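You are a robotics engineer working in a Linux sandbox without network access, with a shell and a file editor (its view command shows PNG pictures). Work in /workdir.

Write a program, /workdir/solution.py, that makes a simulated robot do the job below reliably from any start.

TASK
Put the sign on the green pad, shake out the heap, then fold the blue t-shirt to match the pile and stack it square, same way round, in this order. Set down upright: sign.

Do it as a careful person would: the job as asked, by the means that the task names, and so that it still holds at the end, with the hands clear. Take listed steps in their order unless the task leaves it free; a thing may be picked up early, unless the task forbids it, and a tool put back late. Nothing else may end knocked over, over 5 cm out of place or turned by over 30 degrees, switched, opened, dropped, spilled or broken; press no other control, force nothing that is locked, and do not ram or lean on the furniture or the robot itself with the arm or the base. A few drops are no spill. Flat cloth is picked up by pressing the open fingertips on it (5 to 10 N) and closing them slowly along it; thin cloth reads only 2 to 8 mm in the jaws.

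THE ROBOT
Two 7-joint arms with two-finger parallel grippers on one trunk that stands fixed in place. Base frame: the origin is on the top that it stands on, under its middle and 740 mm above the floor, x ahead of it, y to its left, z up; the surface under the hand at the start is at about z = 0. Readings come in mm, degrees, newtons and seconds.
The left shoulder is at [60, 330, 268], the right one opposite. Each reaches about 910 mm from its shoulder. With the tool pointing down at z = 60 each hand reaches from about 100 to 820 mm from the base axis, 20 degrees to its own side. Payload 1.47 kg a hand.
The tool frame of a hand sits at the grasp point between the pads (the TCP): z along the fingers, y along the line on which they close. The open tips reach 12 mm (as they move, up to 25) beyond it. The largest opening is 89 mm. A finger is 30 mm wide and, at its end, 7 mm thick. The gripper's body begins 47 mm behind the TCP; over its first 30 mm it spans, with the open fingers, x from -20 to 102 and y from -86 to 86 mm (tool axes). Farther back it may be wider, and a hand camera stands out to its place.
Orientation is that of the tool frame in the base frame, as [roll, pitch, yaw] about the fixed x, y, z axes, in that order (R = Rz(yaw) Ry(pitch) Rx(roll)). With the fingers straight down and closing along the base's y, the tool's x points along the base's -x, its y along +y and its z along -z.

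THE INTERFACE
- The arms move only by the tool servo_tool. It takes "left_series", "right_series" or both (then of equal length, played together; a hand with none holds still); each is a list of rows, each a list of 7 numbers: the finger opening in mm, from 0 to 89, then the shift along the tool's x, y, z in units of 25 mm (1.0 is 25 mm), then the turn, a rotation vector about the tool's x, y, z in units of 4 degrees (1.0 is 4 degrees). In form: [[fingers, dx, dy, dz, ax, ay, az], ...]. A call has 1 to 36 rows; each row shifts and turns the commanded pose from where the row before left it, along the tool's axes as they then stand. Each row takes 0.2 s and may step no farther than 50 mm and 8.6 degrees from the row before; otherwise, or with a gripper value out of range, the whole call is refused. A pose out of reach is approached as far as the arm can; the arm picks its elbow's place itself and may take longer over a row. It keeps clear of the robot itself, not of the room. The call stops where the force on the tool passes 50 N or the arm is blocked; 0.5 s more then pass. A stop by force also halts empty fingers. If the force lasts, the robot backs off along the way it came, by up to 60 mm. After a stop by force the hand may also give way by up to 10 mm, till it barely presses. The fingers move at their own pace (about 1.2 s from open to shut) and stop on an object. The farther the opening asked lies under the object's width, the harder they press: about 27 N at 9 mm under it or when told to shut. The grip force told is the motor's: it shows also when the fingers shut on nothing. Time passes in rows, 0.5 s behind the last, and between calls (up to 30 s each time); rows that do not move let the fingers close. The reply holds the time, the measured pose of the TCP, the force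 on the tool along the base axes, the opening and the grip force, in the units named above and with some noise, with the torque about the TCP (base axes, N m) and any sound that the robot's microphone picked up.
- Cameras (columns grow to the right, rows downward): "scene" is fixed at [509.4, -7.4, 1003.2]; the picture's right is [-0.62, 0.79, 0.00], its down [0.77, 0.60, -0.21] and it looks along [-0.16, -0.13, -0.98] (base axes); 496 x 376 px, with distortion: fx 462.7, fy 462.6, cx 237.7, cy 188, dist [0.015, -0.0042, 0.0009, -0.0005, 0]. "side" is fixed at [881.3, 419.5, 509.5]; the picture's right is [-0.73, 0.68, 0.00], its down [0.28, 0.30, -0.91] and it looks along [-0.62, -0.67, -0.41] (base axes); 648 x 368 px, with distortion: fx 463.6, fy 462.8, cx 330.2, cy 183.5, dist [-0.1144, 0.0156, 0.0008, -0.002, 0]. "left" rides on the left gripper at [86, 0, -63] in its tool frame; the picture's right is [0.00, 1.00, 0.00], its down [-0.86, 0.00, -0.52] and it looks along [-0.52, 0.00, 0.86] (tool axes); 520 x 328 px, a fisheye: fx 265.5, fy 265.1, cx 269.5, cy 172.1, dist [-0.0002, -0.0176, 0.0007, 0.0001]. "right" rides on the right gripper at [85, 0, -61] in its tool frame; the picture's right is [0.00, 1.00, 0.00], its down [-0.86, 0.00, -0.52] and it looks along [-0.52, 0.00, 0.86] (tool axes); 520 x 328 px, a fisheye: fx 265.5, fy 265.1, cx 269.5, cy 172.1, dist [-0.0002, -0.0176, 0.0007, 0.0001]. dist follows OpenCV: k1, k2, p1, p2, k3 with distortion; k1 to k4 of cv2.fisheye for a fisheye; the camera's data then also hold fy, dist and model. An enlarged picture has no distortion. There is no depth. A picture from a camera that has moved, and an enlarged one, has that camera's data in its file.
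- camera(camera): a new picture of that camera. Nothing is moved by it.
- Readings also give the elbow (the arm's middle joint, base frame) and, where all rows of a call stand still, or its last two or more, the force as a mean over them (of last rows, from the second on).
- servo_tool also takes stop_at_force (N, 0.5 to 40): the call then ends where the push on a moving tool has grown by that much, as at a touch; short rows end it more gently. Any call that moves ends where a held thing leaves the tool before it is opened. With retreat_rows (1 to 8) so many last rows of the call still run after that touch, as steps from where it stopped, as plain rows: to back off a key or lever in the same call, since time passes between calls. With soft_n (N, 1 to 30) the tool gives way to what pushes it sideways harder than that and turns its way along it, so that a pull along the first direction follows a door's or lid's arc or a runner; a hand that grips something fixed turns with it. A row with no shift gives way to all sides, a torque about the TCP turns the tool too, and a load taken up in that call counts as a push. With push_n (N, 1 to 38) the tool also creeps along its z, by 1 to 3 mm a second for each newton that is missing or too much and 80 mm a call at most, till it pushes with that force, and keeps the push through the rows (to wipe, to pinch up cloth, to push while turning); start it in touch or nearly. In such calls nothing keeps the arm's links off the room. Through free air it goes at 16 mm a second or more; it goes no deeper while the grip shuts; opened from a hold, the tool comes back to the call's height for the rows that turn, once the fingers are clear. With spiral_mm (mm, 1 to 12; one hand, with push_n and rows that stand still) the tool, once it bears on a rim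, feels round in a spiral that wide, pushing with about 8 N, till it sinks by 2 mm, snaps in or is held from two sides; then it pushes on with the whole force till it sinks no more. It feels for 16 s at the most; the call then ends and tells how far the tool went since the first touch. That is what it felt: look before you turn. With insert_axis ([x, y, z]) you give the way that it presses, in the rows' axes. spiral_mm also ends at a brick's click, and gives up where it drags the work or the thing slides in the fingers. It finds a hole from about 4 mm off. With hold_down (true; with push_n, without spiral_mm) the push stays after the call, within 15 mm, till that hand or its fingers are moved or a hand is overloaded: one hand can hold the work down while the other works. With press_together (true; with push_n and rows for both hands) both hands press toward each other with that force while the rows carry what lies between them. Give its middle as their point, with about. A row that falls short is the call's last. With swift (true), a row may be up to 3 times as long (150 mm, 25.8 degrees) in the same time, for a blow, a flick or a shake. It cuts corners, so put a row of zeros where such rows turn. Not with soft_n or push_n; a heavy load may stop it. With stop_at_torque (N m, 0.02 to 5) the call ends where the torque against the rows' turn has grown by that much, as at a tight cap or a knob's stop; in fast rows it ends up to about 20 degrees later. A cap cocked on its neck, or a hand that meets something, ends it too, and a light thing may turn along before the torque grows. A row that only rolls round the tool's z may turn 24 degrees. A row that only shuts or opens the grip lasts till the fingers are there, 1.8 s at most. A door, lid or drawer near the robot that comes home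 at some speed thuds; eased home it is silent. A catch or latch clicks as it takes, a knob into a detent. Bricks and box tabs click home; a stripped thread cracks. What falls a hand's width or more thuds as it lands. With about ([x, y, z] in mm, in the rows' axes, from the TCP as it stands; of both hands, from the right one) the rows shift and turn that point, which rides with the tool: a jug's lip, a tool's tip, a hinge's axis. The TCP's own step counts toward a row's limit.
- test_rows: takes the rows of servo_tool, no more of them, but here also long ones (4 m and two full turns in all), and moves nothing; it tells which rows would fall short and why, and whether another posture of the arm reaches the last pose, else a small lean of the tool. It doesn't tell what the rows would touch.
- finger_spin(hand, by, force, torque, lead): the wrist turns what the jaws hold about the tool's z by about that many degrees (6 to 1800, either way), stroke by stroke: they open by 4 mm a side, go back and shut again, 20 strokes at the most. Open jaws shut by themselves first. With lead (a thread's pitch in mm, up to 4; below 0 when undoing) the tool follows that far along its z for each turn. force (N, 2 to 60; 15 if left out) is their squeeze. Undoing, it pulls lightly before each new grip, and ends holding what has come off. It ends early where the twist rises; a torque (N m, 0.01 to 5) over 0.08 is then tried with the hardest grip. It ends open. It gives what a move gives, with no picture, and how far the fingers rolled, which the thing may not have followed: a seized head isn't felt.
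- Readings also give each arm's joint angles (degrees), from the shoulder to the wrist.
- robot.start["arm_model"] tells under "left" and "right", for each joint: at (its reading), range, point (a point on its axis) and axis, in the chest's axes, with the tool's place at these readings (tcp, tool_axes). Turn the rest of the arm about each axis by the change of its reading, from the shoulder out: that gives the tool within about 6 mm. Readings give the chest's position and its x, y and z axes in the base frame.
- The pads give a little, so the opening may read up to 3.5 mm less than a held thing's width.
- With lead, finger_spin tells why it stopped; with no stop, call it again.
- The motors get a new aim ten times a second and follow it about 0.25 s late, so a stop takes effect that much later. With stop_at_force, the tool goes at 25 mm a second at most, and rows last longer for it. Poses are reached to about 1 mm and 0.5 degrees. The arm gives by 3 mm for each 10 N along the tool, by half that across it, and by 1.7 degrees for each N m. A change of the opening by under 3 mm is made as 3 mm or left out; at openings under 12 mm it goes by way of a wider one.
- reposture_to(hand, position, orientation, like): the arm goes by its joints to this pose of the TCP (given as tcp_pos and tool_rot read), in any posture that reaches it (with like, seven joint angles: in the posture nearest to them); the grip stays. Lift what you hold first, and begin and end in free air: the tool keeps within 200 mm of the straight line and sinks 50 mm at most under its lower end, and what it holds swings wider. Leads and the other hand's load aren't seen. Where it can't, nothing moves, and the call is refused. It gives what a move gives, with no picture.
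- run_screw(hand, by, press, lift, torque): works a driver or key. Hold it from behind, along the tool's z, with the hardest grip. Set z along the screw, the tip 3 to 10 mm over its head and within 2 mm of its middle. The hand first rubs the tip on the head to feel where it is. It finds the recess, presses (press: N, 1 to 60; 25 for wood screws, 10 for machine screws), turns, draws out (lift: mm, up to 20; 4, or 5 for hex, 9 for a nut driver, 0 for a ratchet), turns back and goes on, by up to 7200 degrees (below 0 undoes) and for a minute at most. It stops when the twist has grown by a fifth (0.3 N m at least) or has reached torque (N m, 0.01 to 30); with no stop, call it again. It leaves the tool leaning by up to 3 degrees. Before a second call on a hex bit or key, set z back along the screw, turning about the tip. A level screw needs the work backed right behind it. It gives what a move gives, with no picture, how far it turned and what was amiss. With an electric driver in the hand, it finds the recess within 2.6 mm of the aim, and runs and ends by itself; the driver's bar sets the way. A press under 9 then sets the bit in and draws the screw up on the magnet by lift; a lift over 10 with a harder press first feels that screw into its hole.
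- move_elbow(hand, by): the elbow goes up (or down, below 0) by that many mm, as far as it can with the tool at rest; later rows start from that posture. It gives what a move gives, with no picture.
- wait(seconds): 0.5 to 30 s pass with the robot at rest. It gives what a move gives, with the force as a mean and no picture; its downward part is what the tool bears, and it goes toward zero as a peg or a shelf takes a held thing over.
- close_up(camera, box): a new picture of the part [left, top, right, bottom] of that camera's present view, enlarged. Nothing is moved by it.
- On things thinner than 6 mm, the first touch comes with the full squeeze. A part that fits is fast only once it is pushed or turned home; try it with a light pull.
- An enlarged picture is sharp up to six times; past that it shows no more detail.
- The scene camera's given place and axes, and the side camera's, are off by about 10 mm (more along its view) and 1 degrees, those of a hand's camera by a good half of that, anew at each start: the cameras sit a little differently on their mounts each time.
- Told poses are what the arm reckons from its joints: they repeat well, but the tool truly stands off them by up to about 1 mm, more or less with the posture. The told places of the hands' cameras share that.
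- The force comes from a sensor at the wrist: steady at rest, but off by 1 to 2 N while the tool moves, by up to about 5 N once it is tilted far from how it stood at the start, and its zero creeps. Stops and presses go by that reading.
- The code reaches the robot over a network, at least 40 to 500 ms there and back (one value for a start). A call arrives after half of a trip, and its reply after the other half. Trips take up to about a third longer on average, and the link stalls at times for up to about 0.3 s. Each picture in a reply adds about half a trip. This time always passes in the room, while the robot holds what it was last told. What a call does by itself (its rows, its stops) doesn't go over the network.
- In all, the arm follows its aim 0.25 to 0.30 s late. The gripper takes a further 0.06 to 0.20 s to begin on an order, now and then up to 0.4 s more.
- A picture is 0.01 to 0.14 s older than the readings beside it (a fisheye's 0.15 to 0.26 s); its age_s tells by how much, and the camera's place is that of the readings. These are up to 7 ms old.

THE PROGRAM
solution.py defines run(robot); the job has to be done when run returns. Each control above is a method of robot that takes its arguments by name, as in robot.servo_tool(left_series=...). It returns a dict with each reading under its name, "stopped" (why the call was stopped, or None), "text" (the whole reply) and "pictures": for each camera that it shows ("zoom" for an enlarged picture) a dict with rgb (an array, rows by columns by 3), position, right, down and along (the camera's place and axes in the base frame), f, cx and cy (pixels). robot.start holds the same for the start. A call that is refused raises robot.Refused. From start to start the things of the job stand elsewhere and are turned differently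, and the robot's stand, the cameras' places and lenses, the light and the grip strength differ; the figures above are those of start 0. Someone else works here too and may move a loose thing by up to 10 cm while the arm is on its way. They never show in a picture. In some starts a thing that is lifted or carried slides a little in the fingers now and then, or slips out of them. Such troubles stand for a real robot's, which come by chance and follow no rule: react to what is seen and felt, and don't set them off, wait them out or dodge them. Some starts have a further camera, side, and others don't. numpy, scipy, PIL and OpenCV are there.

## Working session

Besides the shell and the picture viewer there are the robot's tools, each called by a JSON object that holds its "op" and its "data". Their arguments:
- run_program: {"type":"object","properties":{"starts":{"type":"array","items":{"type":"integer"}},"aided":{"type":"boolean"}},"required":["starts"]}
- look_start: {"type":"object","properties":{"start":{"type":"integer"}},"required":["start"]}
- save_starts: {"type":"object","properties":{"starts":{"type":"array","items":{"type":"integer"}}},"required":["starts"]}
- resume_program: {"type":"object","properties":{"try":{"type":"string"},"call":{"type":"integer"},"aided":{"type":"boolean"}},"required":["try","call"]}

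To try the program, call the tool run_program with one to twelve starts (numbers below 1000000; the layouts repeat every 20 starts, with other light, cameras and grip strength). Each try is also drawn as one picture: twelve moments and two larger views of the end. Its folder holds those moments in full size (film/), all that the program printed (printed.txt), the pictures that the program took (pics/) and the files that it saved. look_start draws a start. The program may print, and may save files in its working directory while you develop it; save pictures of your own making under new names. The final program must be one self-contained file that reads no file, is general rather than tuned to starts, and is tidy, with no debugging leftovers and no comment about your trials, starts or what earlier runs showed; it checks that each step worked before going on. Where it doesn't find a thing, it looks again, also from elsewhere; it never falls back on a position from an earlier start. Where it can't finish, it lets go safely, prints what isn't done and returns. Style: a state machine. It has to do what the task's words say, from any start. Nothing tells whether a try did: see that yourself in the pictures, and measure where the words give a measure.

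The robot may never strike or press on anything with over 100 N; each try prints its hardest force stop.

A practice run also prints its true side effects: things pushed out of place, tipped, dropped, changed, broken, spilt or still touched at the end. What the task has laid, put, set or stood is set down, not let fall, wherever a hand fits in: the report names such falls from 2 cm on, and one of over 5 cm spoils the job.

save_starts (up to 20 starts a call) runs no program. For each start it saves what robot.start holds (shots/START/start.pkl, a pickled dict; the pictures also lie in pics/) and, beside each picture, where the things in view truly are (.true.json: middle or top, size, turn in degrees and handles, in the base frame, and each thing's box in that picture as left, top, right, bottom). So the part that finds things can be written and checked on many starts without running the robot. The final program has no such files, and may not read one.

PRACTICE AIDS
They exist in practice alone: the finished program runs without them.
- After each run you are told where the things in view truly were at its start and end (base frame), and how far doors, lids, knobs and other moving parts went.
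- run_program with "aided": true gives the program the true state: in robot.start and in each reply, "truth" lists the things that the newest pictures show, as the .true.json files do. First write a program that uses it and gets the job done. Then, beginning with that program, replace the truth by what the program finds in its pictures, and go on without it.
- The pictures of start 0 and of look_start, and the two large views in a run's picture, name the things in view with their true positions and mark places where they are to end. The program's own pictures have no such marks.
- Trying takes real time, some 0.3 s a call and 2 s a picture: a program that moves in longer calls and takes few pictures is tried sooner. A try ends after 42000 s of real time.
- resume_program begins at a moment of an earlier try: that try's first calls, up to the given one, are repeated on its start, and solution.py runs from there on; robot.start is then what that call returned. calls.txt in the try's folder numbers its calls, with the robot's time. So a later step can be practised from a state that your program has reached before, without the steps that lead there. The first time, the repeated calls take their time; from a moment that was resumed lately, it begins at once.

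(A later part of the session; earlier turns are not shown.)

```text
151 carry/stretch {'step': 4.5, 'stop_at_force': 3}
      {'left': [450, 796, 680, -80, 34, 34], 'right': [450, -576, 680, 54, 35, -15]}
152 carry/spread {'step': 70}
      {'rows': 1}
      {'left': [450, 794, 550, -80, 35, 41], 'right': [450, -574, 550, 54, 34, -21], 'step': 140}
      {'left': [450, 794, 680, -80, 35, 41], 'right': [450, -574, 680, 54, 34, -21], 'step': 140}
      {'left': [450, 794, 550, -80, 35, 41], 'right': [450, -574, 550, 54, 34, -21], 'step': 140}
      {'left': [450, 794, 680, -80, 35, 41], 'right': [450, -574, 680, 54, 34, -21], 'step': 140}
      {'rows': 2}
      {'left': [205, 1109, 540, -80, 11, 61], 'right': [205, -250, 540, 54, 0, 0]}
      {'left': [200, 1109, 480, -80, 10, 53], 'right': [200, -250, 480, 54, 0, 0]}
      {'left': [300, 1109, 405, -80, 15, 48], 'right': [300, -250, 405, 54, 0, 0]}
      {'left': [609, 1101, 120, -80, 38, 54], 'right': [609, -242, 120, 54, 0, 0]}
      {'left': [614, 1096, 25, -80, 35, 49], 'right': [614, -238, 25, 54, 0, 0], 'step': 45}
153 let_go/spread {}
      {'grip': {'left': 36}, 'rows': 3}
      {'left': [614, 1096, 115, -80, 39, 53]}
154 look_from/look_down {}
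      {'left': [317, 140, 480, -37, 17, -12], 'step': 110}
      {'rows': 2}
156 look_from/look_down {}
      {'left': [324, 135, 480, -36, 7, -5], 'step': 110}
      {'rows': 2}
158 look_from/look_down {}
      {'left': [366, 96, 480, -37, 19, -15], 'step': 110}
      {'rows': 2}
160 let_go/take_shoulder {}
      {'grip': {'right': 36}, 'rows': 3}
      {'right': [614, -238, 115, 54, 0, 0]}
161 look_from/look_down {}
      {'left': [374, 265, 520, -12, 22, -4], 'right': [367, -68, 520, 40, 18, 16], 'step': 110}
      {'rows': 2}
164 hang_by/take_tip {}
      {'right': [300, -894, 420, -20, 0, 0], 'step': 110}
165 pinch/hang_by {}
      {'left': [232, -594, 184, -20, 13, -69], 'grip': {'left': 50.0}, 'step': 100}
      {'rows': 1}
      {'left': [232, -594, 22, -20, 11, -57], 'step': 42}
      {'left': [232, -594, 4, -20, 11, -57], 'step': 9.5}
166 pinch/hang_by {'push_n': 6}
      {'grip': {'left': 50.0}}
      {'grip': {'left': 50.0}}
      {'grip': {'left': 25.0}}
      {'grip': {'left': 0.0}}
167 carry/draw_out {}
      {'left': [232, -594, 250, -20, 14, -73], 'step': 80}
< truncated lines 294-530 >
...eft': 25.0}}
      {'grip': {'left': 0.0}}
236 carry/draw_out {}
      {'left': [232, -594, 250, -20, 14, -73], 'step': 80}
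      {'left': [420, 60, 1020, -130, 93, -70], 'right': [330, -400, 420, -10, 0, 0], 'step': 100}
      {'rows': 1}
      {'left': [420, 60, 890, -130, 93, -70], 'step': 140}
      {'left': [420, 60, 1020, -130, 93, -70], 'step': 140}
      {'left': [420, 60, 890, -130, 93, -70], 'step': 140}
      {'left': [420, 60, 1020, -130, 93, -70], 'step': 140}
      {'rows': 2}
237 carry/draw_out {'step': 80}
      {'left': [420, -180, 800, -130, 46, -65]}
      {'left': [420, -130, 690, -130, 33, -43]}
      {'left': [420, 460, 350, -80, 0, 0]}
238 look_from/look_down {}
      {'right': [389, -10, 440, 44, 17, 17], 'step': 110}
      {'rows': 2}
240 pinch/take_end {}
      {'right': [560, -620, 104, 54, 0, 0], 'grip': {'right': 50.0}, 'step': 100}
      {'rows': 1}
      {'right': [560, -620, 22, 54, 0, 0], 'step': 42}
      {'right': [560, -620, 4, 54, 0, 0], 'step': 9.5}
241 pinch/take_end {'push_n': 6}
      {'grip': {'right': 50.0}}
      {'grip': {'right': 50.0}}
      {'grip': {'right': 25.0}}
      {'grip': {'right': 0.0}}
242 carry/spread {'step': 110}
      {'left': [420, 460, 350, -80, 0, 0], 'right': [560, -620, 250, 54, 0, 0]}
      {'left': [430, 408, 134, -80, 8, -44], 'right': [430, -188, 1166, 54, 112, 43]}
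      {'rows': 1}
      {'right': [430, -188, 1036, 54, 112, 43], 'step': 140}
      {'right': [430, -188, 1166, 54, 112, 43], 'step': 140}
      {'right': [430, -188, 1036, 54, 112, 43], 'step': 140}
      {'right': [430, -188, 1166, 54, 112, 43], 'step': 140}
      {'rows': 2}
      {'left': [450, 711, 680, -80, 34, 34], 'right': [450, -491, 680, 54, 35, -15]}
243 carry/stretch {'step': 4.5, 'stop_at_force': 3}
      {'left': [450, 796, 680, -80, 34, 34], 'right': [450, -576, 680, 54, 35, -15]}
244 carry/spread {'step': 70}
      {'rows': 1}
      {'left': [450, 794, 550, -80, 35, 41], 'right': [450, -574, 550, 54, 34, -21], 'step': 140}
      {'left': [450, 794, 680, -80, 35, 41], 'right': [450, -574, 680, 54, 34, -21], 'step': 140}
      {'left': [450, 794, 550, -80, 35, 41], 'right': [450, -574, 550, 54, 34, -21], 'step': 140}
      {'left': [450, 794, 680, -80, 35, 41], 'right': [450, -574, 680, 54, 34, -21], 'step': 140}
      {'rows': 2}
      {'left': [205, 1109, 540, -80, 11, 61], 'right': [205, -250, 540, 54, 0, 0]}
      {'left': [200, 1109, 480, -80, 10, 53], 'right': [200, -250, 480, 54, 0, 0]}
      {'left': [300, 1109, 405, -80, 15, 48], 'right': [300, -250, 405, 54, 0, 0]}
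      {'left': [609, 1101, 120, -80, 38, 54], 'right': [609, -242, 120, 54, 0, 0]}
      {'left': [614, 1096, 25, -80, 35, 49], 'right': [614, -238, 25, 54, 0, 0], 'step': 45}
245 let_go/spread {}
      {'grip': {'left': 36}, 'rows': 3}
      {'left': [614, 1096, 115, -80, 39, 53]}
246 look_from/look_down {}
      {'left': [317, 140, 480, -37, 17, -12], 'step': 110}
      {'rows': 2}
248 look_from/look_down {}
      {'left': [324, 135, 480, -36, 7, -5], 'step': 110}
      {'rows': 2}
250 look_from/look_down {}
      {'left': [366, 96, 480, -37, 19, -15], 'step': 110}
      {'rows': 2}
252 let_go/take_shoulder {}
      {'grip': {'right': 36}, 'rows': 3}
      {'right': [614, -238, 115, 54, 0, 0]}
253 look_from/look_down {}
      {'left': [374, 265, 520, -12, 22, -4], 'right': [367, -68, 520, 40, 18, 16], 'step': 110}
      {'rows': 2}
256 hang_by/take_tip {}
      {'right': [300, -894, 420, -20, 0, 0], 'step': 110}
257 pinch/hang_by {}
      {'left': [232, -594, 184, -20, 13, -69], 'grip': {'left': 50.0}, 'step': 100}
      {'rows': 1}
      {'left': [232, -594, 22, -20, 11, -57], 'step': 42}
      {'left': [232, -594, 4, -20, 11, -57], 'step': 9.5}
258 pinch/hang_by {'push_n': 6}
      {'grip': {'left': 50.0}}
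      {'grip': {'left': 50.0}}
      {'grip': {'left': 25.0}}
      {'grip': {'left': 0.0}}
259 carry/draw_out {}
      {'left': [232, -594, 250, -20, 14, -73], 'step': 80}
      {'left': [420, 60, 1020, -130, 93, -70], 'right': [330, -400, 420, -10, 0, 0], 'step': 100}
      {'rows': 1}
      {'left': [420, 60, 890, -130, 93, -70], 'step': 140}
      {'left': [420, 60, 1020, -130, 93, -70], 'step': 140}
      {'left': [420, 60, 890, -130, 93, -70], 'step': 140}
      {'left': [420, 60, 1020, -130, 93, -70], 'step': 140}
      {'rows': 2}
260 carry/draw_out {'step': 80}
      {'left': [420, -180, 800, -130, 46, -65]}
      {'left': [420, -130, 690, -130, 33, -43]}
      {'left': [420, 460, 350, -80, 0, 0]}
261 look_from/look_down {}
      {'right': [389, -10, 440, 44, 17, 17], 'step': 110}
      {'rows': 2}
263 pinch/take_end {}
      {'right': [560, -620, 104, 54, 0, 0], 'grip': {'right': 50.0}, 'step': 100}
      {'rows': 1}
      {'right': [560, -620, 22, 54, 0, 0], 'step': 42}
      {'right': [560, -620, 4, 54, 0, 0], 'step': 9.5}
264 pinch/take_end {'push_n': 6}
      {'grip': {'right': 50.0}}
      {'grip': {'right': 50.0}}
      {'grip': {'right': 25.0}}
      {'grip': {'right': 0.0}}
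265 carry/spread {'step': 110}
      {'left': [420, 460, 350, -80, 0, 0], 'right': [560, -620, 250, 54, 0, 0]}
      {'left': [430, 408, 134, -80, 8, -44], 'right': [430, -188, 1166, 54, 112, 43]}
      {'rows': 1}
      {'right': [430, -188, 1036, 54, 112, 43], 'step': 140}
      {'right': [430, -188, 1166, 54, 112, 43], 'step': 140}
      {'right': [430, -188, 1036, 54, 112, 43], 'step': 140}
      {'right': [430, -188, 1166, 54, 112, 43], 'step': 140}
      {'rows': 2}
      {'left': [450, 711, 680, -80, 34, 34], 'right': [450, -491, 680, 54, 35, -15]}
266 carry/stretch {'step': 4.5, 'stop_at_force': 3}
      {'left': [450, 796, 680, -80, 34, 34], 'right': [450, -576, 680, 54, 35, -15]}
267 carry/spread {'step': 70}
      {'rows': 1}
      {'left': [450, 794, 550, -80, 35, 41], 'right': [450, -574, 550, 54, 34, -21], 'step': 140}
      {'left': [450, 794, 680, -80, 35, 41], 'right': [450, -574, 680, 54, 34, -21], 'step': 140}
      {'left': [450, 794, 550, -80, 35, 41], 'right': [450, -574, 550, 54, 34, -21], 'step': 140}
      {'left': [450, 794, 680, -80, 35, 41], 'right': [450, -574, 680, 54, 34, -21], 'step': 140}
      {'rows': 2}
      {'left': [205, 1109, 540, -80, 11, 61], 'right': [205, -250, 540, 54, 0, 0]}
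      {'left': [200, 1109, 480, -80, 10, 53], 'right': [200, -250, 480, 54, 0, 0]}
      {'left': [300, 1109, 405, -80, 15, 48], 'right': [300, -250, 405, 54, 0, 0]}
      {'left': [609, 1101, 120, -80, 38, 54], 'right': [609, -242, 120, 54, 0, 0]}
      {'left': [614, 1096, 25, -80, 35, 49], 'right': [614, -238, 25, 54, 0, 0], 'step': 45}
268 let_go/spread {}
      {'grip': {'left': 36}, 'rows': 3}
      {'left': [614, 1096, 115, -80, 39, 53]}
269 look_from/look_down {}
      {'left': [317, 140, 480, -37, 17, -12], 'step': 110}
      {'rows': 2}
271 look_from/look_down {}
      {'left': [324, 135, 480, -36, 7, -5], 'step': 110}
      {'rows': 2}
273 look_from/look_down {}
      {'left': [366, 96, 480, -37, 19, -15], 'step': 110}
      {'rows': 2}
275 let_go/take_shoulder {}
      {'grip': {'right': 36}, 'rows': 3}
      {'right': [614, -238, 115, 54, 0, 0]}
276 look_from/look_down {}
      {'left': [374, 265, 520, -12, 22, -4], 'right': [367, -68, 520, 40, 18, 16], 'step': 110}
      {'rows': 2}
279 hang_by/take_tip {}
      {'right': [300, -894, 420, -20, 0, 0], 'step': 110}
280 pinch/hang_by {}
      {'left': [232, -594, 184, -20, 13, -69], 'grip': {'left': 50.0}, 'step': 100}
      {'rows': 1}
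      {'left': [232, -594, 22, -20, 11, -57], 'step': 42}
      {'left': [232, -594, 4, -20, 11, -57], 'step': 9.5}
281 pinch/hang_by {'push_n': 6}
      {'grip': {'left': 50.0}}
      {'grip': {'left': 50.0}}
      {'grip': {'left': 25.0}}
      {'grip': {'left': 0.0}}
282 carry/draw_out {}
      {'left': [232, -594, 250, -20, 14, -73], 'step': 80}
      {'left': [420, 60, 1020, -130, 93, -70], 'right': [330, -400, 420, -10, 0, 0], 'step': 100}
      {'rows': 1}
      {'left': [420, 60, 890, -130, 93, -70], 'step': 140}
      {'left': [420, 60, 1020, -130, 93, -70], 'step': 140}
      {'left': [420, 60, 890, -130, 93, -70], 'step': 140}
      {'left': [420, 60, 1020, -130, 93, -70], 'step': 140}
      {'rows': 2}
283 carry/draw_out {'step': 80}
      {'left': [420, -180, 800, -130, 46, -65]}
      {'left': [420, -130, 690, -130, 33, -43]}
      {'left': [420, 460, 350, -80, 0, 0]}
284 look_from/look_down {}
      {'right': [389, -10, 440, 44, 17, 17], 'step': 110}
      {'rows': 2}
286 pinch/take_end {}
      {'right': [560, -620, 104, 54, 0, 0], 'grip': {'right': 50.0}, 'step': 100}
      {'rows': 1}
      {'right': [560, -620, 22, 54, 0, 0], 'step': 42}
      {'right': [560, -620, 4, 54, 0, 0], 'step': 9.5}
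287 pinch/take_end {'push_n': 6}
      {'grip': {'right': 50.0}}
      {'grip': {'right': 50.0}}
      {'grip': {'right': 25.0}}
      {'grip': {'right': 0.0}}
288 carry/spread {'step': 110}
      {'left': [420, 460, 350, -80, 0, 0], 'right': [560, -620, 250, 54, 0, 0]}
      {'left': [430, 408, 134, -80, 8, -44], 'right': [430, -188, 1166, 54, 112, 43]}
      {'rows': 1}
      {'right': [430, -188, 1036, 54, 112, 43], 'step': 140}
      {'right': [430, -188, 1166, 54, 112, 43], 'step': 140}
      {'right': [430, -188, 1036, 54, 112, 43], 'step': 140}
      {'right': [430, -188, 1166, 54, 112, 43], 'step': 140}
      {'rows': 2}
      {'left': [450, 711, 680, -80, 34, 34], 'right': [450, -491, 680, 54, 35, -15]}
289 carry/stretch {'step': 4.5, 'stop_at_force': 3}
      {'left': [450, 796, 680, -80, 34, 34], 'right': [450, -576, 680, 54, 35, -15]}
290 carry/spread {'step': 70}
      {'rows': 1}
      {'left': [450, 794, 550, -80, 35, 41], 'right': [450, -574, 550, 54, 34, -21], 'step': 140}
      {'left': [450, 794, 680, -80, 35, 41], 'right': [450, -574, 680, 54, 34, -21], 'step': 140}
      {'left': [450, 794, 550, -80, 35, 41], 'right': [450, -574, 550, 54, 34, -21], 'step': 140}
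      {'left': [450, 794, 680, -80, 35, 41], 'right': [450, -574, 680, 54, 34, -21], 'step': 140}
      {'rows': 2}
      {'left': [205, 1109, 540, -80, 11, 61], 'right': [205, -250, 540, 54, 0, 0]}
      {'left': [200, 1109, 480, -80, 10, 53], 'right': [200, -250, 480, 54, 0, 0]}
      {'left': [300, 1109, 405, -80, 15, 48], 'right': [300, -250, 405, 54, 0, 0]}
      {'left': [609, 1101, 120, -80, 38, 54], 'right': [609, -242, 120, 54, 0, 0]}
      {'left': [614, 1096, 25, -80, 35, 49], 'right': [614, -238, 25, 54, 0, 0], 'step': 45}
291 let_go/spread {}
      {'grip': {'left': 36}, 'rows': 3}
      {'left': [614, 1096, 115, -80, 39, 53]}
292 look_from/look_down {}
      {'left': [317, 140, 480, -37, 17, -12], 'step': 110}
      {'rows': 2}
294 look_from/look_down {}
      {'left': [324, 135, 480, -36, 7, -5], 'step': 110}
      {'rows': 2}
296 look_from/look_down {}
      {'left': [366, 96, 480, -37, 19, -15], 'step': 110}
      {'rows': 2}
298 let_go/take_shoulder {}
      {'grip': {'right': 36}, 'rows': 3}
      {'right': [614, -238, 115, 54, 0, 0]}
299 look_from/look_down {}
      {'left': [374, 265, 520, -12, 22, -4], 'right': [367, -68, 520, 40, 18, 16], 'step': 110}
      {'rows': 2}
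302 hang_by/take_tip {}
      {'right': [300, -894, 420, -20, 0, 0], 'step': 110}
303 pinch/hang_by {}
      {'left': [232, -594, 184, -20, 13, -69], 'grip': {'left': 50.0}, 'step': 100}
      {'rows': 1}
      {'left': [232, -594, 22, -20, 11, -57], 'step': 42}
      {'left': [232, -594, 4, -20, 11, -57], 'step': 9.5}
304 pinch/hang_by {'push_n': 6}
      {'grip': {'left': 50.0}}
      {'grip': {'left': 50.0}}
      {'grip': {'left': 25.0}}
      {'grip': {'left': 0.0}}
305 carry/draw_out {}
      {'left': [232, -594, 250, -20, 14, -73], 'step': 80}
      {'left': [420, 60, 1020, -130, 93, -70], 'right': [330, -400, 420, -10, 0, 0], 'step': 100}
      {'rows': 1}
      {'left': [420, 60, 890, -130, 93, -70], 'step': 140}
      {'left': [420, 60, 1020, -130, 93, -70], 'step': 140}
      {'left': [420, 60, 890, -130, 93, -70], 'step': 140}
      {'left': [420, 60, 1020, -130, 93, -70], 'step': 140}
      {'rows': 2}
306 carry/draw_out {'step': 80}
      {'left': [420, -180, 800, -130, 46, -65]}
      {'left': [420, -130, 690, -130, 33, -43]}
      {'left': [420, 460, 350, -80, 0, 0]}
307 look_from/look_down {}
      {'right': [389, -10, 440, 44, 17, 17], 'step': 110}
      {'rows': 2}
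309 pinch/take_end {}
      {'right': [560, -620, 104, 53, 0, 0], 'grip': {'right': 50.0}, 'step': 100}
      {'rows': 1}
      {'right': [560, -620, 22, 53, 0, 0], 'step': 42}
      {'right': [560, -620, 4, 53, 0, 0], 'step': 9.5}
310 pinch/take_end {'push_n': 6}
      {'grip': {'right': 50.0}}
      {'grip': {'right': 50.0}}
      {'grip': {'right': 25.0}}
      {'grip': {'right': 0.0}}
311 carry/spread {'step': 110}
      {'left': [420, 460, 350, -80, 0, 0], 'right': [560, -620, 250, 53, 0, 0]}
      {'left': [430, 408, 134, -80, 8, -44], 'right': [430, -188, 1166, 53, 112, 43]}
      {'rows': 1}
      {'right': [430, -188, 1036, 53, 112, 43], 'step': 140}
      {'right': [430, -188, 1166, 53, 112, 43], 'step': 140}
      {'right': [430, -188, 1036, 53, 112, 43], 'step': 140}
      {'right': [430, -188, 1166, 53, 112, 43], 'step': 140}
      {'rows': 2}
      {'left': [450, 711, 680, -80, 34, 34], 'right': [450, -491, 680, 53, 35, -15]}
312 carry/stretch {'step': 4.5, 'stop_at_force': 3}
      {'left': [450, 796, 680, -80, 34, 34], 'right': [450, -576, 680, 53, 35, -15]}
313 carry/spread {'step': 70}
      {'rows': 1}
      {'left': [450, 794, 550, -80, 35, 41], 'right': [450, -574, 550, 53, 34, -21], 'step': 140}
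      {'left': [450, 794, 680, -80, 35, 41], 'right': [450, -574, 680, 53, 34, -21], 'step': 140}
      {'left': [450, 794, 550, -80, 35, 41], 'right': [450, -574, 550, 53, 34, -21], 'step': 140}
      {'left': [450, 794, 680, -80, 35, 41], 'right': [450, -574, 680, 53, 34, -21], 'step': 140}
      {'rows': 2}
      {'left': [205, 1109, 540, -80, 11, 61], 'right': [205, -250, 540, 53, 0, 0]}
      {'left': [200, 1109, 480, -80, 10, 53], 'right': [200, -250, 480, 53, 0, 0]}
      {'left': [300, 1109, 405, -80, 15, 48], 'right': [300, -250, 405, 53, 0, 0]}
      {'left': [609, 1101, 120, -80, 38, 54], 'right': [609, -242, 120, 53, 0, 0]}
      {'left': [614, 1096, 25, -80, 35, 49], 'right': [614, -238, 25, 53, 0, 0], 'step': 45}
314 let_go/spread {}
      {'grip': {'left': 36}, 'rows': 3}
      {'left': [614, 1096, 115, -80, 39, 53]}
315 look_from/look_down {}
      {'left': [317, 140, 480, -37, 17, -12], 'step': 110}
      {'rows': 2}
317 look_from/look_down {}
      {'left': [324, 135, 480, -36, 7, -5], 'step': 110}
      {'rows': 2}
319 look_from/look_down {}
      {'left': [366, 96, 480, -37, 19, -15], 'step': 110}
      {'rows': 2}
321 let_go/take_shoulder {}
      {'grip': {'right': 36}, 'rows': 3}
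      {'right': [614, -238, 115, 53, 0, 0]}
322 finish/drive {}
      {'left': [366, 96, 480, -37, 0, 0], 'right': [614, -238, 300, 53, 0, 0]}
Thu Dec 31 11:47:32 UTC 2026
```

```bash
cd /workdir; wc -l src/*.py; cat final.sh; cat src/job.py
```

```text
  217 src/base.py
   87 src/dev.py
  682 src/job.py
  357 src/see.py
 1343 total
#!/bin/bash
cd /workdir; cat src/base.py src/see.py src/job.py | grep -v '# dev$' > solution.py; python3 -m py_compile solution.py


# The job.
SIGN, SHAKE, FOLD, STACK = STEPS = ("put the sign on the pad", "shake out the heap", "fold the t-shirt",
                                    "stack it on the pile")
MOST_VISITS = 12  # of any one state
LAST_START = 780.0  # seconds after which the t-shirt is not begun anew
GRASP_HEIGHT = 15.0  # of the fingertips on the sign
LANE = 420.0  # the x at which the t-shirt is drawn out
SEAM = 198.0  # from the t-shirt's middle to the end of a shoulder
WIDTH = 264.0  # of the strip with both sides folded in; it widens a little when it is carried
COLLAR_HALF = 399.0  # the strip's length above the cross fold, with what the fold's roll takes up
SPOT_TO_TOP = 9.0  # from the pile's print, which lies in a hollow, up to its highest point
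# The collar's way over the fold: run and height as shares of the half's length.
FOLD_ARC = ((-0.1, 0.95), (0.35, 0.72), (0.72, 0.38), (0.93, 0.12), (1, 0))
# The packet's way down onto the pile: run that is left, height, and pitch that keeps the collar in the air.
LAY_ARC = ((64, 115, 22), (18, 66, 30), (6, 40, 32), (0, 27, 30))
# Views of the pile's print for the left and the right hand: place, twist, and where it shows in the picture.
CALIBRATION_VIEWS = (
    (((-100, 430, 330), 20, (0.5, -0.1)), ((-20, 0, 440), 50, (0.4, -0.1))),
    (((-40, 450, 470), -20, (0.7, -0.2)), ((-100, -170, 240), 20, (-0.5, -0.2))),
    (((-40, 430, 400), -45, (0.0, 0.0)), ((-20, 0, 160), 0, (0.0, -0.2))),
    (((40, 340, 240), -60, (0.5, -0.2)), ((-30, -40, 260), -55, (-0.4, 0.0))),
    (((20, 420, 270), -115, (-0.4, -0.1)), ((0, 20, 330), -100, (0.5, -0.2))),
)


class Slipped(Exception):
    """The cloth has left a hand or is not where it should be, or a hand was stopped while it carried it."""


def pair(middle, z, span, twists, direction=90.0, tilt=0.0):
    """Poses of both hands, a span apart; the left one lies in the given direction from the right one."""
    level_span, rise = span / 2 * toward(tilt)
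    return {h: reach(h, middle + SIDE[h] * level_span * toward(direction), z - SIDE[h] * rise, twist)
            for h, twist in zip(HANDS, twists)}


def within_reach(hand, xy):
    return xy is not None and 178 < gap(xy, SHOULDER[hand]) < 720


def shake(poses):
    """Legs that jerk the hands down and up twice."""
    return [{"rows": 1}] + [{**{h: p - [0, 0, drop, 0, 0, 0] for h, p in poses.items()}, "step": 140}
                            for drop in (130, 0, 130, 0)] + [{"rows": 2}]


def on_table(hand, xy, twist, surface=0.0):
    return reach(hand, xy, surface + 4, twist, limits=(100, 635))


def scooping(hand, xy, twist, lean, jaw):
    """A pose at the edge of several layers that leans so that the outer finger runs along the table."""
    return on_table(hand, xy, twist, jaw / 2 * toward(np.linalg.norm(lean))[1]) + [0, 0, 0, 0, *lean]


class Job:
    """Each state is a method that returns the next state."""

    def __init__(self, robot):
        self.arms = Arms(robot)
        self.eyes = Eyes(self.arms)
        self.visits = collections.Counter()
        self.done = set()
        self.pile = self.pad = self.sign = self.far_edge = None
        self.cloth = self.lie = self.packet = None
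        self.pile_top = 40.0
        self.rope_twist = -80.0

    # Finding things

    def survey(self):
        """Finds the pile, calibrates both cameras on its print and measures the table."""
        n = wrap(self.visits["survey"] - 1, 3)
        cameras = self.eyes.look_from({"left": reach("left", (340 + 50 * n, 200 - 70 * n), 560, 0, 25),
                                       "right": reach("right", (340 + 50 * n, -380 + 70 * n), 560, 0, 25)})
        if not self.find_pile(cameras):
            return self.survey
        spot = orange_spot(cameras[1], np.append(self.pile.centre, self.pile_top), 130)
        if spot is None:
            return self.survey
        shots = list(zip(HANDS, cameras))
        for views in CALIBRATION_VIEWS:
            poses = {h: self.eyes.aimed(h, spot + offset, twist, spot, aside)
                     for h, (offset, twist, aside) in zip(HANDS, views)}
            shots += zip(HANDS, self.eyes.look_from(poses))
        spot = self.eyes.calibrate(shots, spot)
        if spot is None:
            return self.survey
        self.pile_top = spot[2]
        cameras = self.eyes.look_from({"left": self.eyes.over("left", (420, 200)),
                                       "right": self.eyes.over("right", self.pile.place((40, 0)), 430)})
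        if not self.find_pile(cameras[1:]):
            return self.survey
        table = blobs(morph(TopView(cameras, 0).bare, cv2.MORPH_OPEN, 10), 0)[0]
        self.far_edge = np.percentile([GRID[table[:, k], k, 0].max() for k in np.flatnonzero(table.sum(0) > 200)], 20)
        say("far edge", self.far_edge)  # dev
        return self.fetch_sign

    def find_pile(self, cameras):
        """The green pad, and the pile: the blue rectangle next to it."""
        pads = [Box.around(m) for m in blobs(TopView(cameras, PAD_TOP).green, 2500)]
        blue = morph(TopView(cameras, self.pile_top - 6).blue, cv2.MORPH_OPEN, 12)
        piles = [(Box.around(m), m) for m in blobs(blue, 6e4)]
        pairs = [(pad, pile) for pad in pads for pile, mask in piles
                 if pad.size[0] < 200 and area(mask) > 0.8 * pile.size.prod() and gap(pad.centre, pile.centre) < 350]
        if pairs:
            self.pad, self.pile = min(pairs, key=lambda both: gap(both[0].centre, both[1].centre))
            say("pad", self.pad.centre.round(), self.pad.size.round(), round(self.pad.heading, 1), "pile", self.pile.centre.round(), self.pile.size.round(), round(self.pile.heading, 1))  # dev
        return bool(pairs)

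    def look_at_pile(self):
        above = self.eyes.over("right", self.pile.place((40, 0)), 430)
        return self.find_pile(self.eyes.look_from({"right": above, "grip": {"right": OPEN}}))

    def find_sign(self, cameras, base=0.0):
        """The sign's footprint: where it shows both at the level of its foot and at that of its top."""
        low, high = (morph(TopView(cameras, base + z).red, cv2.MORPH_CLOSE, 6) for z in (2, SIGN_SIZE[2] - 2))
        masks = blobs(ndimage.binary_fill_holes(low) & ndimage.binary_fill_holes(high), 600)
        boxes = [box for box in map(Box.around, masks) if box.size[0] < 130]
        say("sign", [(b.centre.round(), b.size.round(), round(b.heading, 1)) for b in boxes])  # dev
        return min(boxes, key=lambda box: np.abs(box.size - SIGN_SIZE[:2]).sum(), default=None)

    def look_at_sign(self, xy, direction):
        above = reach("right", xy, 160, 80 + wrap(direction - 80, 180))
        self.arms.go({"right": above, "grip": {"right": 70}, "step": 110}, {"rows": 3})
        self.sign = self.find_sign([self.eyes.look("right")], PAD_TOP * (gap(xy, self.pad.centre) < 60))

    # The sign

    def fetch_sign(self):
        arms, n = self.arms, wrap(self.visits["fetch_sign"] - 1, 3)
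        before = self.sign or self.find_sign(self.look_down({"right": (520, -180 + 140 * n)}, 520))
        if before is None:
            return self.fetch_sign
        self.look_at_sign(before.centre, before.heading)
        if self.sign is None or gap(self.sign.centre, before.centre) > 25:
            return self.fetch_sign
        xy, twist = self.sign.centre, arms.aim["right"][3] + wrap(self.sign.heading - arms.aim["right"][3], 180)
        opening = SIGN_SIZE[1] + (12 if sample(self.pile.region(65), xy)[0] else 44)
        arms.go({"right": reach("right", xy, 56, twist), "grip": {"right": opening}, "step": 50}, {"rows": 1})
        if arms.go({"right": reach("right", xy, GRASP_HEIGHT, twist)}, step=6, stop_at_force=6):
            arms.go({"grip": {"right": SIGN_SIZE[1] - 7}})
            if self.holds_sign():
                return self.place_sign
        return self.leave_sign(opening)

    def holds_sign(self):
        return self.arms.last["right_grasp_force"] > 5 and abs(self.arms.width("right") - SIGN_SIZE[1] + 1) < 5

    def place_sign(self):
        """Carries the sign low, clear of the pile, and lowers it till the pad bears it."""
        arms = self.arms
        away = toward(self.pad.heading + 90)
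        away *= np.sign(away @ (self.pad.centre - self.pile.centre))
        goal, now = self.pad.centre + 6 * away, arms.aim["right"]
        twist, z = now[3] + wrap(self.pad.heading - now[3], 180), GRASP_HEIGHT + PAD_TOP + 19
        lane = self.pad.place((np.clip(self.pad.local(now)[0], -130, 130), 0)) + 20 * away
        path = [{"right": reach("right", xy, z, twist)} for xy in (lane, goal + 14 * away, goal)]
        if arms.go({"right": arms.at_height("right", z), "step": 10}, *path, step=25) and self.holds_sign():
            arms.go({"right": arms.at_height("right", z - 26)}, step=2, stop_at_force=2.5)
        return self.leave_sign(SIGN_SIZE[1] + 9)

    def leave_sign(self, opening):
        arms = self.arms
        self.sign = Box(arms.aim["right"][:2], SIGN_SIZE[:2], arms.aim["right"][3])
        arms.go({"grip": {"right": opening}, "rows": 4}, {"right": arms.at_height("right", 75), "step": 25})
        return self.check_sign

    def check_sign(self):
        """The sign has to stand upright and wholly on the pad."""
        self.done.discard(SIGN)
        self.look_at_sign(self.sign.centre, self.sign.heading)
        self.look_at_pile()
        if self.sign is None or abs(self.sign.size[1] - SIGN_SIZE[1]) > 8 or \
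                (np.abs(self.pad.local(self.sign.centre)) > (PAD_SIZE - SIGN_SIZE[:2]) / 2).any():
            return self.fetch_sign
        self.done.add(SIGN)
        return self.finish if STACK in self.done else self.study

    # Handling cloth

    def holds(self, *hands):
        return all(self.arms.grip[h] == 0 and self.arms.width(h) > 1 for h in hands)

    def pinch(self, poses, jaw=50.0, clear=100.0, push=6, closing=(1, 1, 0.5, 0)):
        """Presses the open fingertips on the cloth and shuts them along it. If a hand gets none, they let go."""
        arms = self.arms
        high = {h: reach(h, p, p[2] + clear, p[3]) for h, p in poses.items()}
        near = {h: p + [0, 0, 18, 0, 0, 0] for h, p in poses.items()}
        arms.go({**high, "grip": dict.fromkeys(poses, jaw), "step": 100}, {"rows": 1}, {**near, "step": 42},
                {**poses, "step": 9.5})
        if all(gap(arms.aim[h], p) < 10 and arms.aim[h][2] < p[2] + 40 for h, p in poses.items()):
            if not arms.go(*[{"grip": dict.fromkeys(poses, jaw * share)} for share in closing], push_n=push):
                arms.go({"grip": dict.fromkeys(poses, 0)})
            if self.holds(*poses):
                return True
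        self.let_go(*poses, opening=jaw)
        return False

    def let_go(self, *hands, opening=36, sweep=None):
        """Opens and rises; a sweep, which is a change of pose, first lays the pinched-up edge flat."""
        arms = self.arms
        legs = [] if sweep is None else [{**{h: arms.aim[h] + sweep * share for h in hands}, "step": 22}
                                         for share in ([0.1, 0.1, 1, 0, 0.3, 0.3], 1)]
        ends = legs[-1] if legs else arms.aim
        arms.go({"grip": dict.fromkeys(hands, opening), "rows": 3}, *legs,
                {h: reach(h, ends[h], ends[h][2] + 90, ends[h][3]) for h in hands})

    def carry(self, *legs, **options):
        held = [h for h in HANDS if self.holds(h)]
        if not (self.arms.go(*legs, **options) or "stop_at_force" in options) or not self.holds(*held):
            raise Slipped

    def span(self):
        return np.linalg.norm(self.arms.aim["left"][:3] - self.arms.aim["right"][:3])

    def between_hands(self):
        return (self.arms.aim["left"][:2] + self.arms.aim["right"][:2]) / 2

    def stretch(self, most):
        """Draws the hands apart till the cloth between them is taut; returns their distance."""
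        aim = self.arms.aim
        apart = np.append(unit(aim["left"][:3] - aim["right"][:3]) * most / 2, [0, 0, 0])
        self.carry({h: aim[h] + SIDE[h] * apart for h in HANDS}, step=4.5, stop_at_force=3)
        say("span", round(self.span()))  # dev
        return self.span() - 4

    def beside_pile(self, span):
        """The y of the hands' middle at which cloth of that span is laid clear of the pile and the sign."""
        return self.pile.centre[1] + self.pile.size[1] / 2 + 65 + span / 2

    # Seeing cloth

    def look_down(self, places, z):
        cameras = self.eyes.look_from({h: self.eyes.over(h, xy, z) for h, xy in places.items()})
        for h in places:
            self.arms.unwind(h)
        return cameras

    def find_cloth(self, cameras, z):
        view = TopView(cameras, z)
        table = GRID[..., 0] < self.far_edge
        view.bare &= table
        masks = blobs(view.blue & table & ~self.pile.region(25), 5000)
        self.view = view  # dev
        return Cloth(view, masks[0]) if masks else None

    def see_cloth(self, places, z=520.0, height=4.0):
        """Looks down on the given places, and from beside them if no cloth shows."""
        for shift in ((0, 0), (-80, 60), (70, -60)):
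            self.cloth = self.find_cloth(self.look_down({h: np.add(xy, shift) for h, xy in places.items()}, z), height)
            if self.cloth:
                return self.cloth
        raise Slipped

    def see_lie(self, places, z=520.0, possible=lambda lie: True):
        self.lie = Lie.find(self.see_cloth(places, z), possible)
        picture(self, self.view)  # dev
        return self.lie

    def see_packet(self, direction):
        self.packet = Packet(self.see_cloth({"left": (340, 260), "right": (340, -40)}, height=10), direction)
        self.lie = None; picture(self, self.view); packet = self.packet  # dev
        say("packet", packet.centre.round(), packet.size.round(), round(packet.heading, 1), round(packet.excess), "spot", None if self.cloth.spot is None else (packet.local(self.cloth.spot) - [packet.size[0] / 2, 0]).round())  # dev
        return self.packet

    def on_shoulder(self, lateral):
        """A place just inside the shoulder's edge as it really lies, that far from the t-shirt's middle."""
        lie = self.lie.at_shoulders()
        up = toward(lie.turn + 90)
        edge = self.cloth.edge(lie.place((lateral, np.interp(abs(lateral), *SHOULDER_LINE.T))), up, 70)
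        return None if edge is None else edge - 24 * up

    def hem_corner(self, side):
        points = GRID[self.cloth.mask]
        return points[np.argmax(points @ toward(self.lie.turn - 90 + 45 * side))]

    def on_hem(self, side, distance):
        """A place just inside the hem, that far from one of its corners."""
        up = toward(self.lie.turn + 90)
        edge = self.cloth.edge(self.hem_corner(side) - side * distance * toward(self.lie.turn), -up, 70)
        return None if edge is None else edge + 27 * up
< truncated lines 293-433 >
...[3] - self.lie.turn for h in HANDS]
        far, y = self.far_edge + 55, self.beside_pile(span) + 18

        def at(x, z, extra=25):
            return pair(vec(x, y), z, span + extra, twists)
        self.carry(pair(start - [10, 0], 70, span + 10, twists), at(start[0] - 20, 330), at(560, 640),
                   *shake(at(560, 640)), at(far, 580), at(far, 140), {**at(far - 175, 80), "step": 50},
                   {**at(300, 40), "step": 50}, {**at(self.far_edge - 450, 16, 8), "step": 35}, step=80)
        self.let_go(*HANDS)
        return self.fold_side

    def near_crease(self):
        """The folded edge that faces the robot: its distance from the middle at the shoulder and at the hem."""
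        lie = self.lie
        edges = [self.cloth.edge(lie.place((-WIDTH / 2, y)), -toward(lie.turn), 100) for y in np.linspace(-90, -630, 13)]
        edges = np.array([lie.local(edge) for edge in edges if edge is not None])
        say("near", edges[:, :1].T.round().tolist() if len(edges) else None)  # dev
        return np.polyval(np.polyfit(edges[:, 1], -edges[:, 0], 1), [-60, -LENGTH]) if len(edges) > 10 else np.zeros(2)

    def fold_side(self):
        """Takes the far sleeve and hem corner and folds that side over."""
        lie = self.see_lie({"left": (380, 260), "right": (380, -40)}, possible=lambda lie: abs(lie.turn) < 15)
        if not lie or lie.face_up:
            return self.study
        near = self.near_crease()
        if (np.abs(near - WIDTH / 2) > (20, 34)).any():
            return self.study
        far = WIDTH - near
        far[0] = np.clip(far[0], WIDTH / 2 - 10, WIDTH / 2 + 12)
        ends = lie.place(np.column_stack([far, [-60, -LENGTH]]))
        turn = heading(ends[0] - ends[1]) - 90
        across = toward(turn)
        lateral = min(310, lie.local((self.far_edge - 32, lie.place(SLEEVE_END)[1]))[0])
        corner = self.cloth.edge(self.hem_corner(1) + 20 * toward(turn + 90), across)
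        places = {"left": self.on_shoulder(lateral), "right": None if corner is None else corner - 20 * across}
        if not all(within_reach(h, places[h]) for h in HANDS):
            return self.study
        say("grabs", {h: (g.round(), lie.local(g).round()) for h, g in places.items()}, near.round(), far.round())  # dev
        twists = {h: turn - 90 * SIDE[h] for h in HANDS}
        if not self.pinch({h: on_table(h, places[h], twists[h]) for h in HANDS}, 40):
            return self.fold_side
        start = {h: self.arms.aim[h][:2] for h in HANDS}
        gathered, height = {"left": 70, "right": 27}, {"left": 19, "right": 17}

        def at(h, angle):
            c, s = toward(angle)
            flap = (start[h] - ends[0]) @ across
            arm = flap - gathered[h] * angle / 180
            return reach(h, start[h] + (arm * c - flap) * across, height[h] * angle / 180 + 4 + 0.8 * arm * s, twists[h])
        self.carry(*[{h: at(h, angle) for h in HANDS} for angle in range(30, 181, 30)], step=35)
        self.let_go(*HANDS, sweep=vec(*(-55 * across), -6, 0, 0, 0))
        return self.pull_strip

    def strip_corners(self, below, end, inside):
        """Places at the corners of one end of the strip (end 1 is that of the collar), a little inside its edge.
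        The hand whose arm is nearer to that end takes the near corner."""
        strip, places = self.packet, {}
        along = end * toward(strip.heading)
        for h in HANDS:
            outward = toward(strip.heading + 90) * SIDE[h] * end
            side = self.cloth.edge(strip.below_collar(below) + WIDTH / 2 * outward, outward)
            edge = None if side is None else self.cloth.edge(side - 34 * outward + 35 * along, along)
            places[h] = None if edge is None else edge - inside * along
        say("corners", [None if p is None else strip.local(p).round().tolist() for p in places.values()])  # dev
        return places if all(within_reach(h, places[h]) for h in HANDS) else None

    def pull_strip(self):
        """Draws the hem onto the pile, which brings the shoulders within reach of both hands."""
        strip = self.see_packet(90.0)
        room = self.pile.local(strip.below_collar(strip.size[0]))[1] - self.pile.size[1] / 2
        places = strip.measures((LENGTH, WIDTH), (35, 20), 25) and \
            self.strip_corners(strip.size[0] - 35, -1, max(12, 54 - room))
        if not places:
            return self.study
        up, twists = toward(strip.heading), (strip.heading - 100, strip.heading - 90)
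        if not self.pinch({h: on_table(h, places[h], twist, 4) for h, twist in zip(HANDS, twists)}, 40):
            return self.pull_strip
        start, span, top = self.between_hands(), self.span(), self.pile_top + SPOT_TO_TOP
        pull = vec(12, 245 - strip.below_collar(0)[1])

        def at(share, z):
            return pair(start + share * pull, z, span + 4, twists, strip.heading - 90)
        self.carry(at(0, 60), at(0.15, top + 60), at(0.8, top + 60), at(0.9, top + 28), step=35)
        self.let_go(*HANDS, sweep=vec(*(-30 * up), 0, 0, 0, 0))
        return self.fold_collar

    def see_hem(self, expected, direction):
        """The middle of the hem, seen past the half of the strip that hangs from the hands."""
        cloth = self.find_cloth([self.eyes.look(h) for h in HANDS], 6)
        if cloth is None:
            raise Slipped
        self.cloth = cloth; picture(self, self.view)  # dev
        frame = Box(expected, (0, 0), direction)

        def edge(starts, turn, within):
            found = [cloth.edge(frame.place(start), toward(direction + turn), within) for start in starts]
            return np.median([frame.local(p) for p in found if p is not None] or starts, 0)
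        hem = edge([(0, aside) for aside in range(-90, 91, 30)], 180, 110)[0]
        sides = [edge([(hem + k, side * WIDTH / 2) for k in (25, 45, 65, 85)], side * 90, 50)[1] for side in (1, -1)]
        say("hem", round(hem), np.round(sides), frame.place((hem, np.mean(sides))).round())  # dev
        return frame.place((hem, np.mean(sides)))

    def fold_collar(self):
        """Lifts the shoulders, which draws the hem back off the pile, and folds the collar half over the hem half."""
        strip, jaw = self.see_packet(90.0), 66
        places = abs(strip.size[1] - WIDTH) < 24 and self.strip_corners(70, 1, jaw / 2 - 5)
        if not places:
            return self.study
        up, twist = toward(strip.heading), strip.heading - 90
        if not self.pinch({h: scooping(h, places[h], twist, -10 * up, jaw) for h in HANDS}, jaw, push=7,
                          closing=(1, 1, 1, 0.66, 0.33, 0)):
            return self.fold_collar
        start, span = self.between_hands(), self.span()
        along, aside = strip.local(start)
        flap = COLLAR_HALF - (strip.size[0] / 2 - along + jaw / 2) - 18
        farthest = start + up * (325 - start[1]) / up[1]

        def at(middle, z):
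            return pair(middle, z, span + 4, (twist, twist), strip.heading + 90)
        self.carry(at(start + 10 * up, 80), at(farthest, 420), {"rows": 1},
                   at(farthest - 35 * up, flap + 45), {"rows": 2}, step=40)
        hem = self.see_hem(farthest - 365 * up, strip.heading)
        crease = hem + turned((LENGTH - 11 - COLLAR_HALF, aside), strip.heading)
        self.carry(*[at(crease - flap * c * up, 22 + flap * s) for c, s in FOLD_ARC], step=35)
        self.let_go(*HANDS, opening=40, sweep=vec(*(-100 * up), -1, 0, *(-30 * up)))
        return self.check_fold

    def check_fold(self):
        """The packet has to be a rectangle of the pile's size, with the print where it belongs."""
        packet = self.see_packet(-90.0)
        if not (packet.measures(self.pile.size + (11, -16), (18, 16), 20) and packet.shows_print(-SPOT[1] - 8)):
            return self.take_back
        self.done.add(FOLD)
        return self.stack

    # Stacking

    def by_edges(self, middle, direction, z, inward, pitch=0.0):
        """Poses of both hands at the side edges of a packet whose fold lies in a given direction from its collar."""
        across = toward(direction + 90)
        return {h: leaning(h, middle + SIDE[h] * self.span() / 2 * across, z, direction,
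                           -pitch * toward(direction) - SIDE[h] * inward * across) for h in HANDS}

    def over_pile(self, along, aside, z, pitch=0.0, inward=48):
        pile = self.pile
        return self.by_edges(pile.place((along, aside)), pile.heading, self.pile_top + SPOT_TO_TOP + z, inward, pitch)

    def collar_on_pile(self):
        """Where along the pile the collar is laid; it is drawn out from there."""
        return 7 - self.packet.size[0] / 2

    def stack(self):
        """Takes the packet by both side edges, just below its hem, turns it and lays it on the pile, the fold first."""
        arms, packet, jaw = self.arms, self.packet, 78
        self.look_at_pile()
        arms.unwind("right")
        direction, depth = packet.heading + 180, np.clip(2 * packet.size[0] - LENGTH + 48, 108, 136)
        outward = {h: SIDE[h] * toward(direction + 90) for h in HANDS}
        places = {h: packet.below_collar(depth) + (packet.size[1] / 2 - 28) * outward[h] for h in HANDS}
        if not self.pinch({h: scooping(h, places[h], direction, -11 * outward[h], jaw) for h in HANDS}, jaw, push=8,
                          closing=(1, 1, 1, 0.75, 0.5, 0.5, 0.25, 0.25, 0)):
            return self.check_fold
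        start, hanging = self.between_hands(), packet.size[0] - depth
        aside, high = -packet.local(start)[1], self.pile_top + SPOT_TO_TOP + hanging + 60
        touch, end = packet.size[0] / 2 - 22, self.collar_on_pile() + depth
        self.carry(self.by_edges(start, direction, 70, 12),
                   self.by_edges(start + 90 * toward(direction), direction, high, 15), step=40)
        self.carry(self.by_edges(self.pile.place((0, 190)), 0.4 * direction + 0.6 * self.pile.heading, high + 10, 20),
                   self.over_pile(touch - 40, aside, hanging + 60, inward=45),
                   {**self.over_pile(touch, aside, hanging + 25, inward=45), "step": 20}, {"rows": 5})
        first, *rest = [self.over_pile(end + run, aside, z, pitch) for run, z, pitch in LAY_ARC]
        self.carry(self.over_pile(touch, aside, hanging - 20, inward=45), first,
                   *[{**leg, "step": 20} for leg in rest], step=35)
        self.carry(self.over_pile(end, aside, 22, 10), step=8)
        return self.smooth

    def loosened(self):
        """A leg that opens the jaws just enough to free the layers in them."""
        return {"grip": {h: min(2.2 * self.arms.width(h) + 13, 56) for h in HANDS}, "rows": 3}

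    def smooth(self):
        """Slides the open jaws along the edges to the shoulders, draws these taut and leaves to both sides."""
        arms, aside = self.arms, self.pile.local(self.between_hands())[1]
        shoulders = self.collar_on_pile() + 62
        arms.go(self.loosened(), self.over_pile(shoulders, aside, 26, 10), step=15)
        arms.go({"grip": dict.fromkeys(HANDS, 0)})
        arms.go(self.over_pile(shoulders - 16, aside, 26, 20), self.over_pile(shoulders - 16, aside, 18), step=8)
        out = {h: turned((-4, 45 * SIDE[h]), self.pile.heading) for h in HANDS}
        arms.go(self.loosened(), {**{h: arms.aim[h] + vec(*out[h], 4, 0, 0, 0) for h in HANDS}, "step": 12},
                {h: arms.aim[h] + vec(*out[h] * 1.3, 80, 0, 0, 0) for h in HANDS})
        return self.check_stack

    def check_stack(self):
        """The pile with the t-shirt on it has to show the pile's outline. The print tells where the fold lies."""
        pile, folded = self.pile, self.packet
        above = self.eyes.over("right", pile.place((-40, 0)), 500)
        self.arms.go({"left": reach("left", (330, -100), 300, -120)},
                     {"left": pose((330, 200), 400, -20), "grip": {"right": OPEN}}, step=100)
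        view = TopView(self.eyes.look_from({"right": above}), self.pile_top + 22)
        masks = [m for m in blobs(morph(view.blue, cv2.MORPH_OPEN, 4), 6e4) if sample(m, pile.centre)[0]]
        if not masks:
            return self.check_stack
        self.cloth = Cloth(view, masks[0])
        packet = self.packet = Packet(self.cloth, pile.heading + 180)
        offsets = np.abs(pile.local(packet.centre)) + np.abs(packet.size - pile.size) / 2
        say("stack", self.pile.local(packet.centre).round(), packet.size.round(), round(wrap(packet.heading - self.pile.heading - 180), 1), round(packet.excess), "spot", None if self.cloth.spot is None else (packet.local(self.cloth.spot) - [packet.size[0] / 2, 0]).round(), offsets.round())  # dev
        if not (packet.measures(pile.size + (4, -4), 25, 15) and offsets.max() < 25 and
                packet.shows_print(-SPOT[1] - 16) and folded.spot is not None and
                abs(pile.local(packet.spot)[0] + folded.spot_to_fold() - pile.size[0] / 2) < 26):
            return self.take_back
        self.done |= {FOLD, STACK}
        return self.check_sign

    def take_back(self):
        """Takes a packet that is not neat by the wearer's left shoulder, to shake it out again."""
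        self.done -= {FOLD, STACK}
        if self.arms.last["time"] > LAST_START:
            return self.finish
        packet = self.packet
        xy, inward = self.cloth.corner(packet.below_collar(40, 10 - WIDTH / 2), toward(packet.heading - 45))
        return self.hang_by(xy, inward, (self.pile_top + SPOT_TO_TOP) * (gap(packet.centre, self.pile.centre) < 120))

    # Trouble, and the end

    def recover(self):
        """After a slip or a miss: one hand starts again with what it still holds, or the t-shirt is sought anew."""
        held = [h for h in HANDS if self.holds(h)]
        self.let_go(*[h for h in HANDS if h not in held[:1]])
        if held:
            return self.draw_out
        if self.packet and not self.find_cloth(self.look_down({"left": (400, 260), "right": (400, -40)}, 520), 4):
            return self.check_stack
        return self.study

    def finish(self):
        """Lays down what a hand still holds, raises the hands and tells what is not done."""
        arms = self.arms
        with contextlib.suppress(arms.robot.Refused):
            held = [h for h in HANDS if self.holds(h)]
            if held:
                arms.go({h: reach(h, (LANE, 100 + 200 * SIDE[h]), 40, arms.aim[h][3]) for h in held})
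                self.let_go(*held)
            arms.go({h: arms.at_height(h, max(arms.aim[h][2], 300)) for h in HANDS})
        left = [step for step in STEPS if step not in self.done]
        print("Not done: " + "; ".join(left) if left else "All done.")


def run(robot):
    job = Job(robot)
    state = job.survey
    while state:
        job.visits[state.__name__] += 1
        if job.visits[state.__name__] > MOST_VISITS:
            state = job.finish
        try:
            state = state()
        except (Slipped, robot.Refused):
            state = job.recover if SIGN in job.done else job.finish
```

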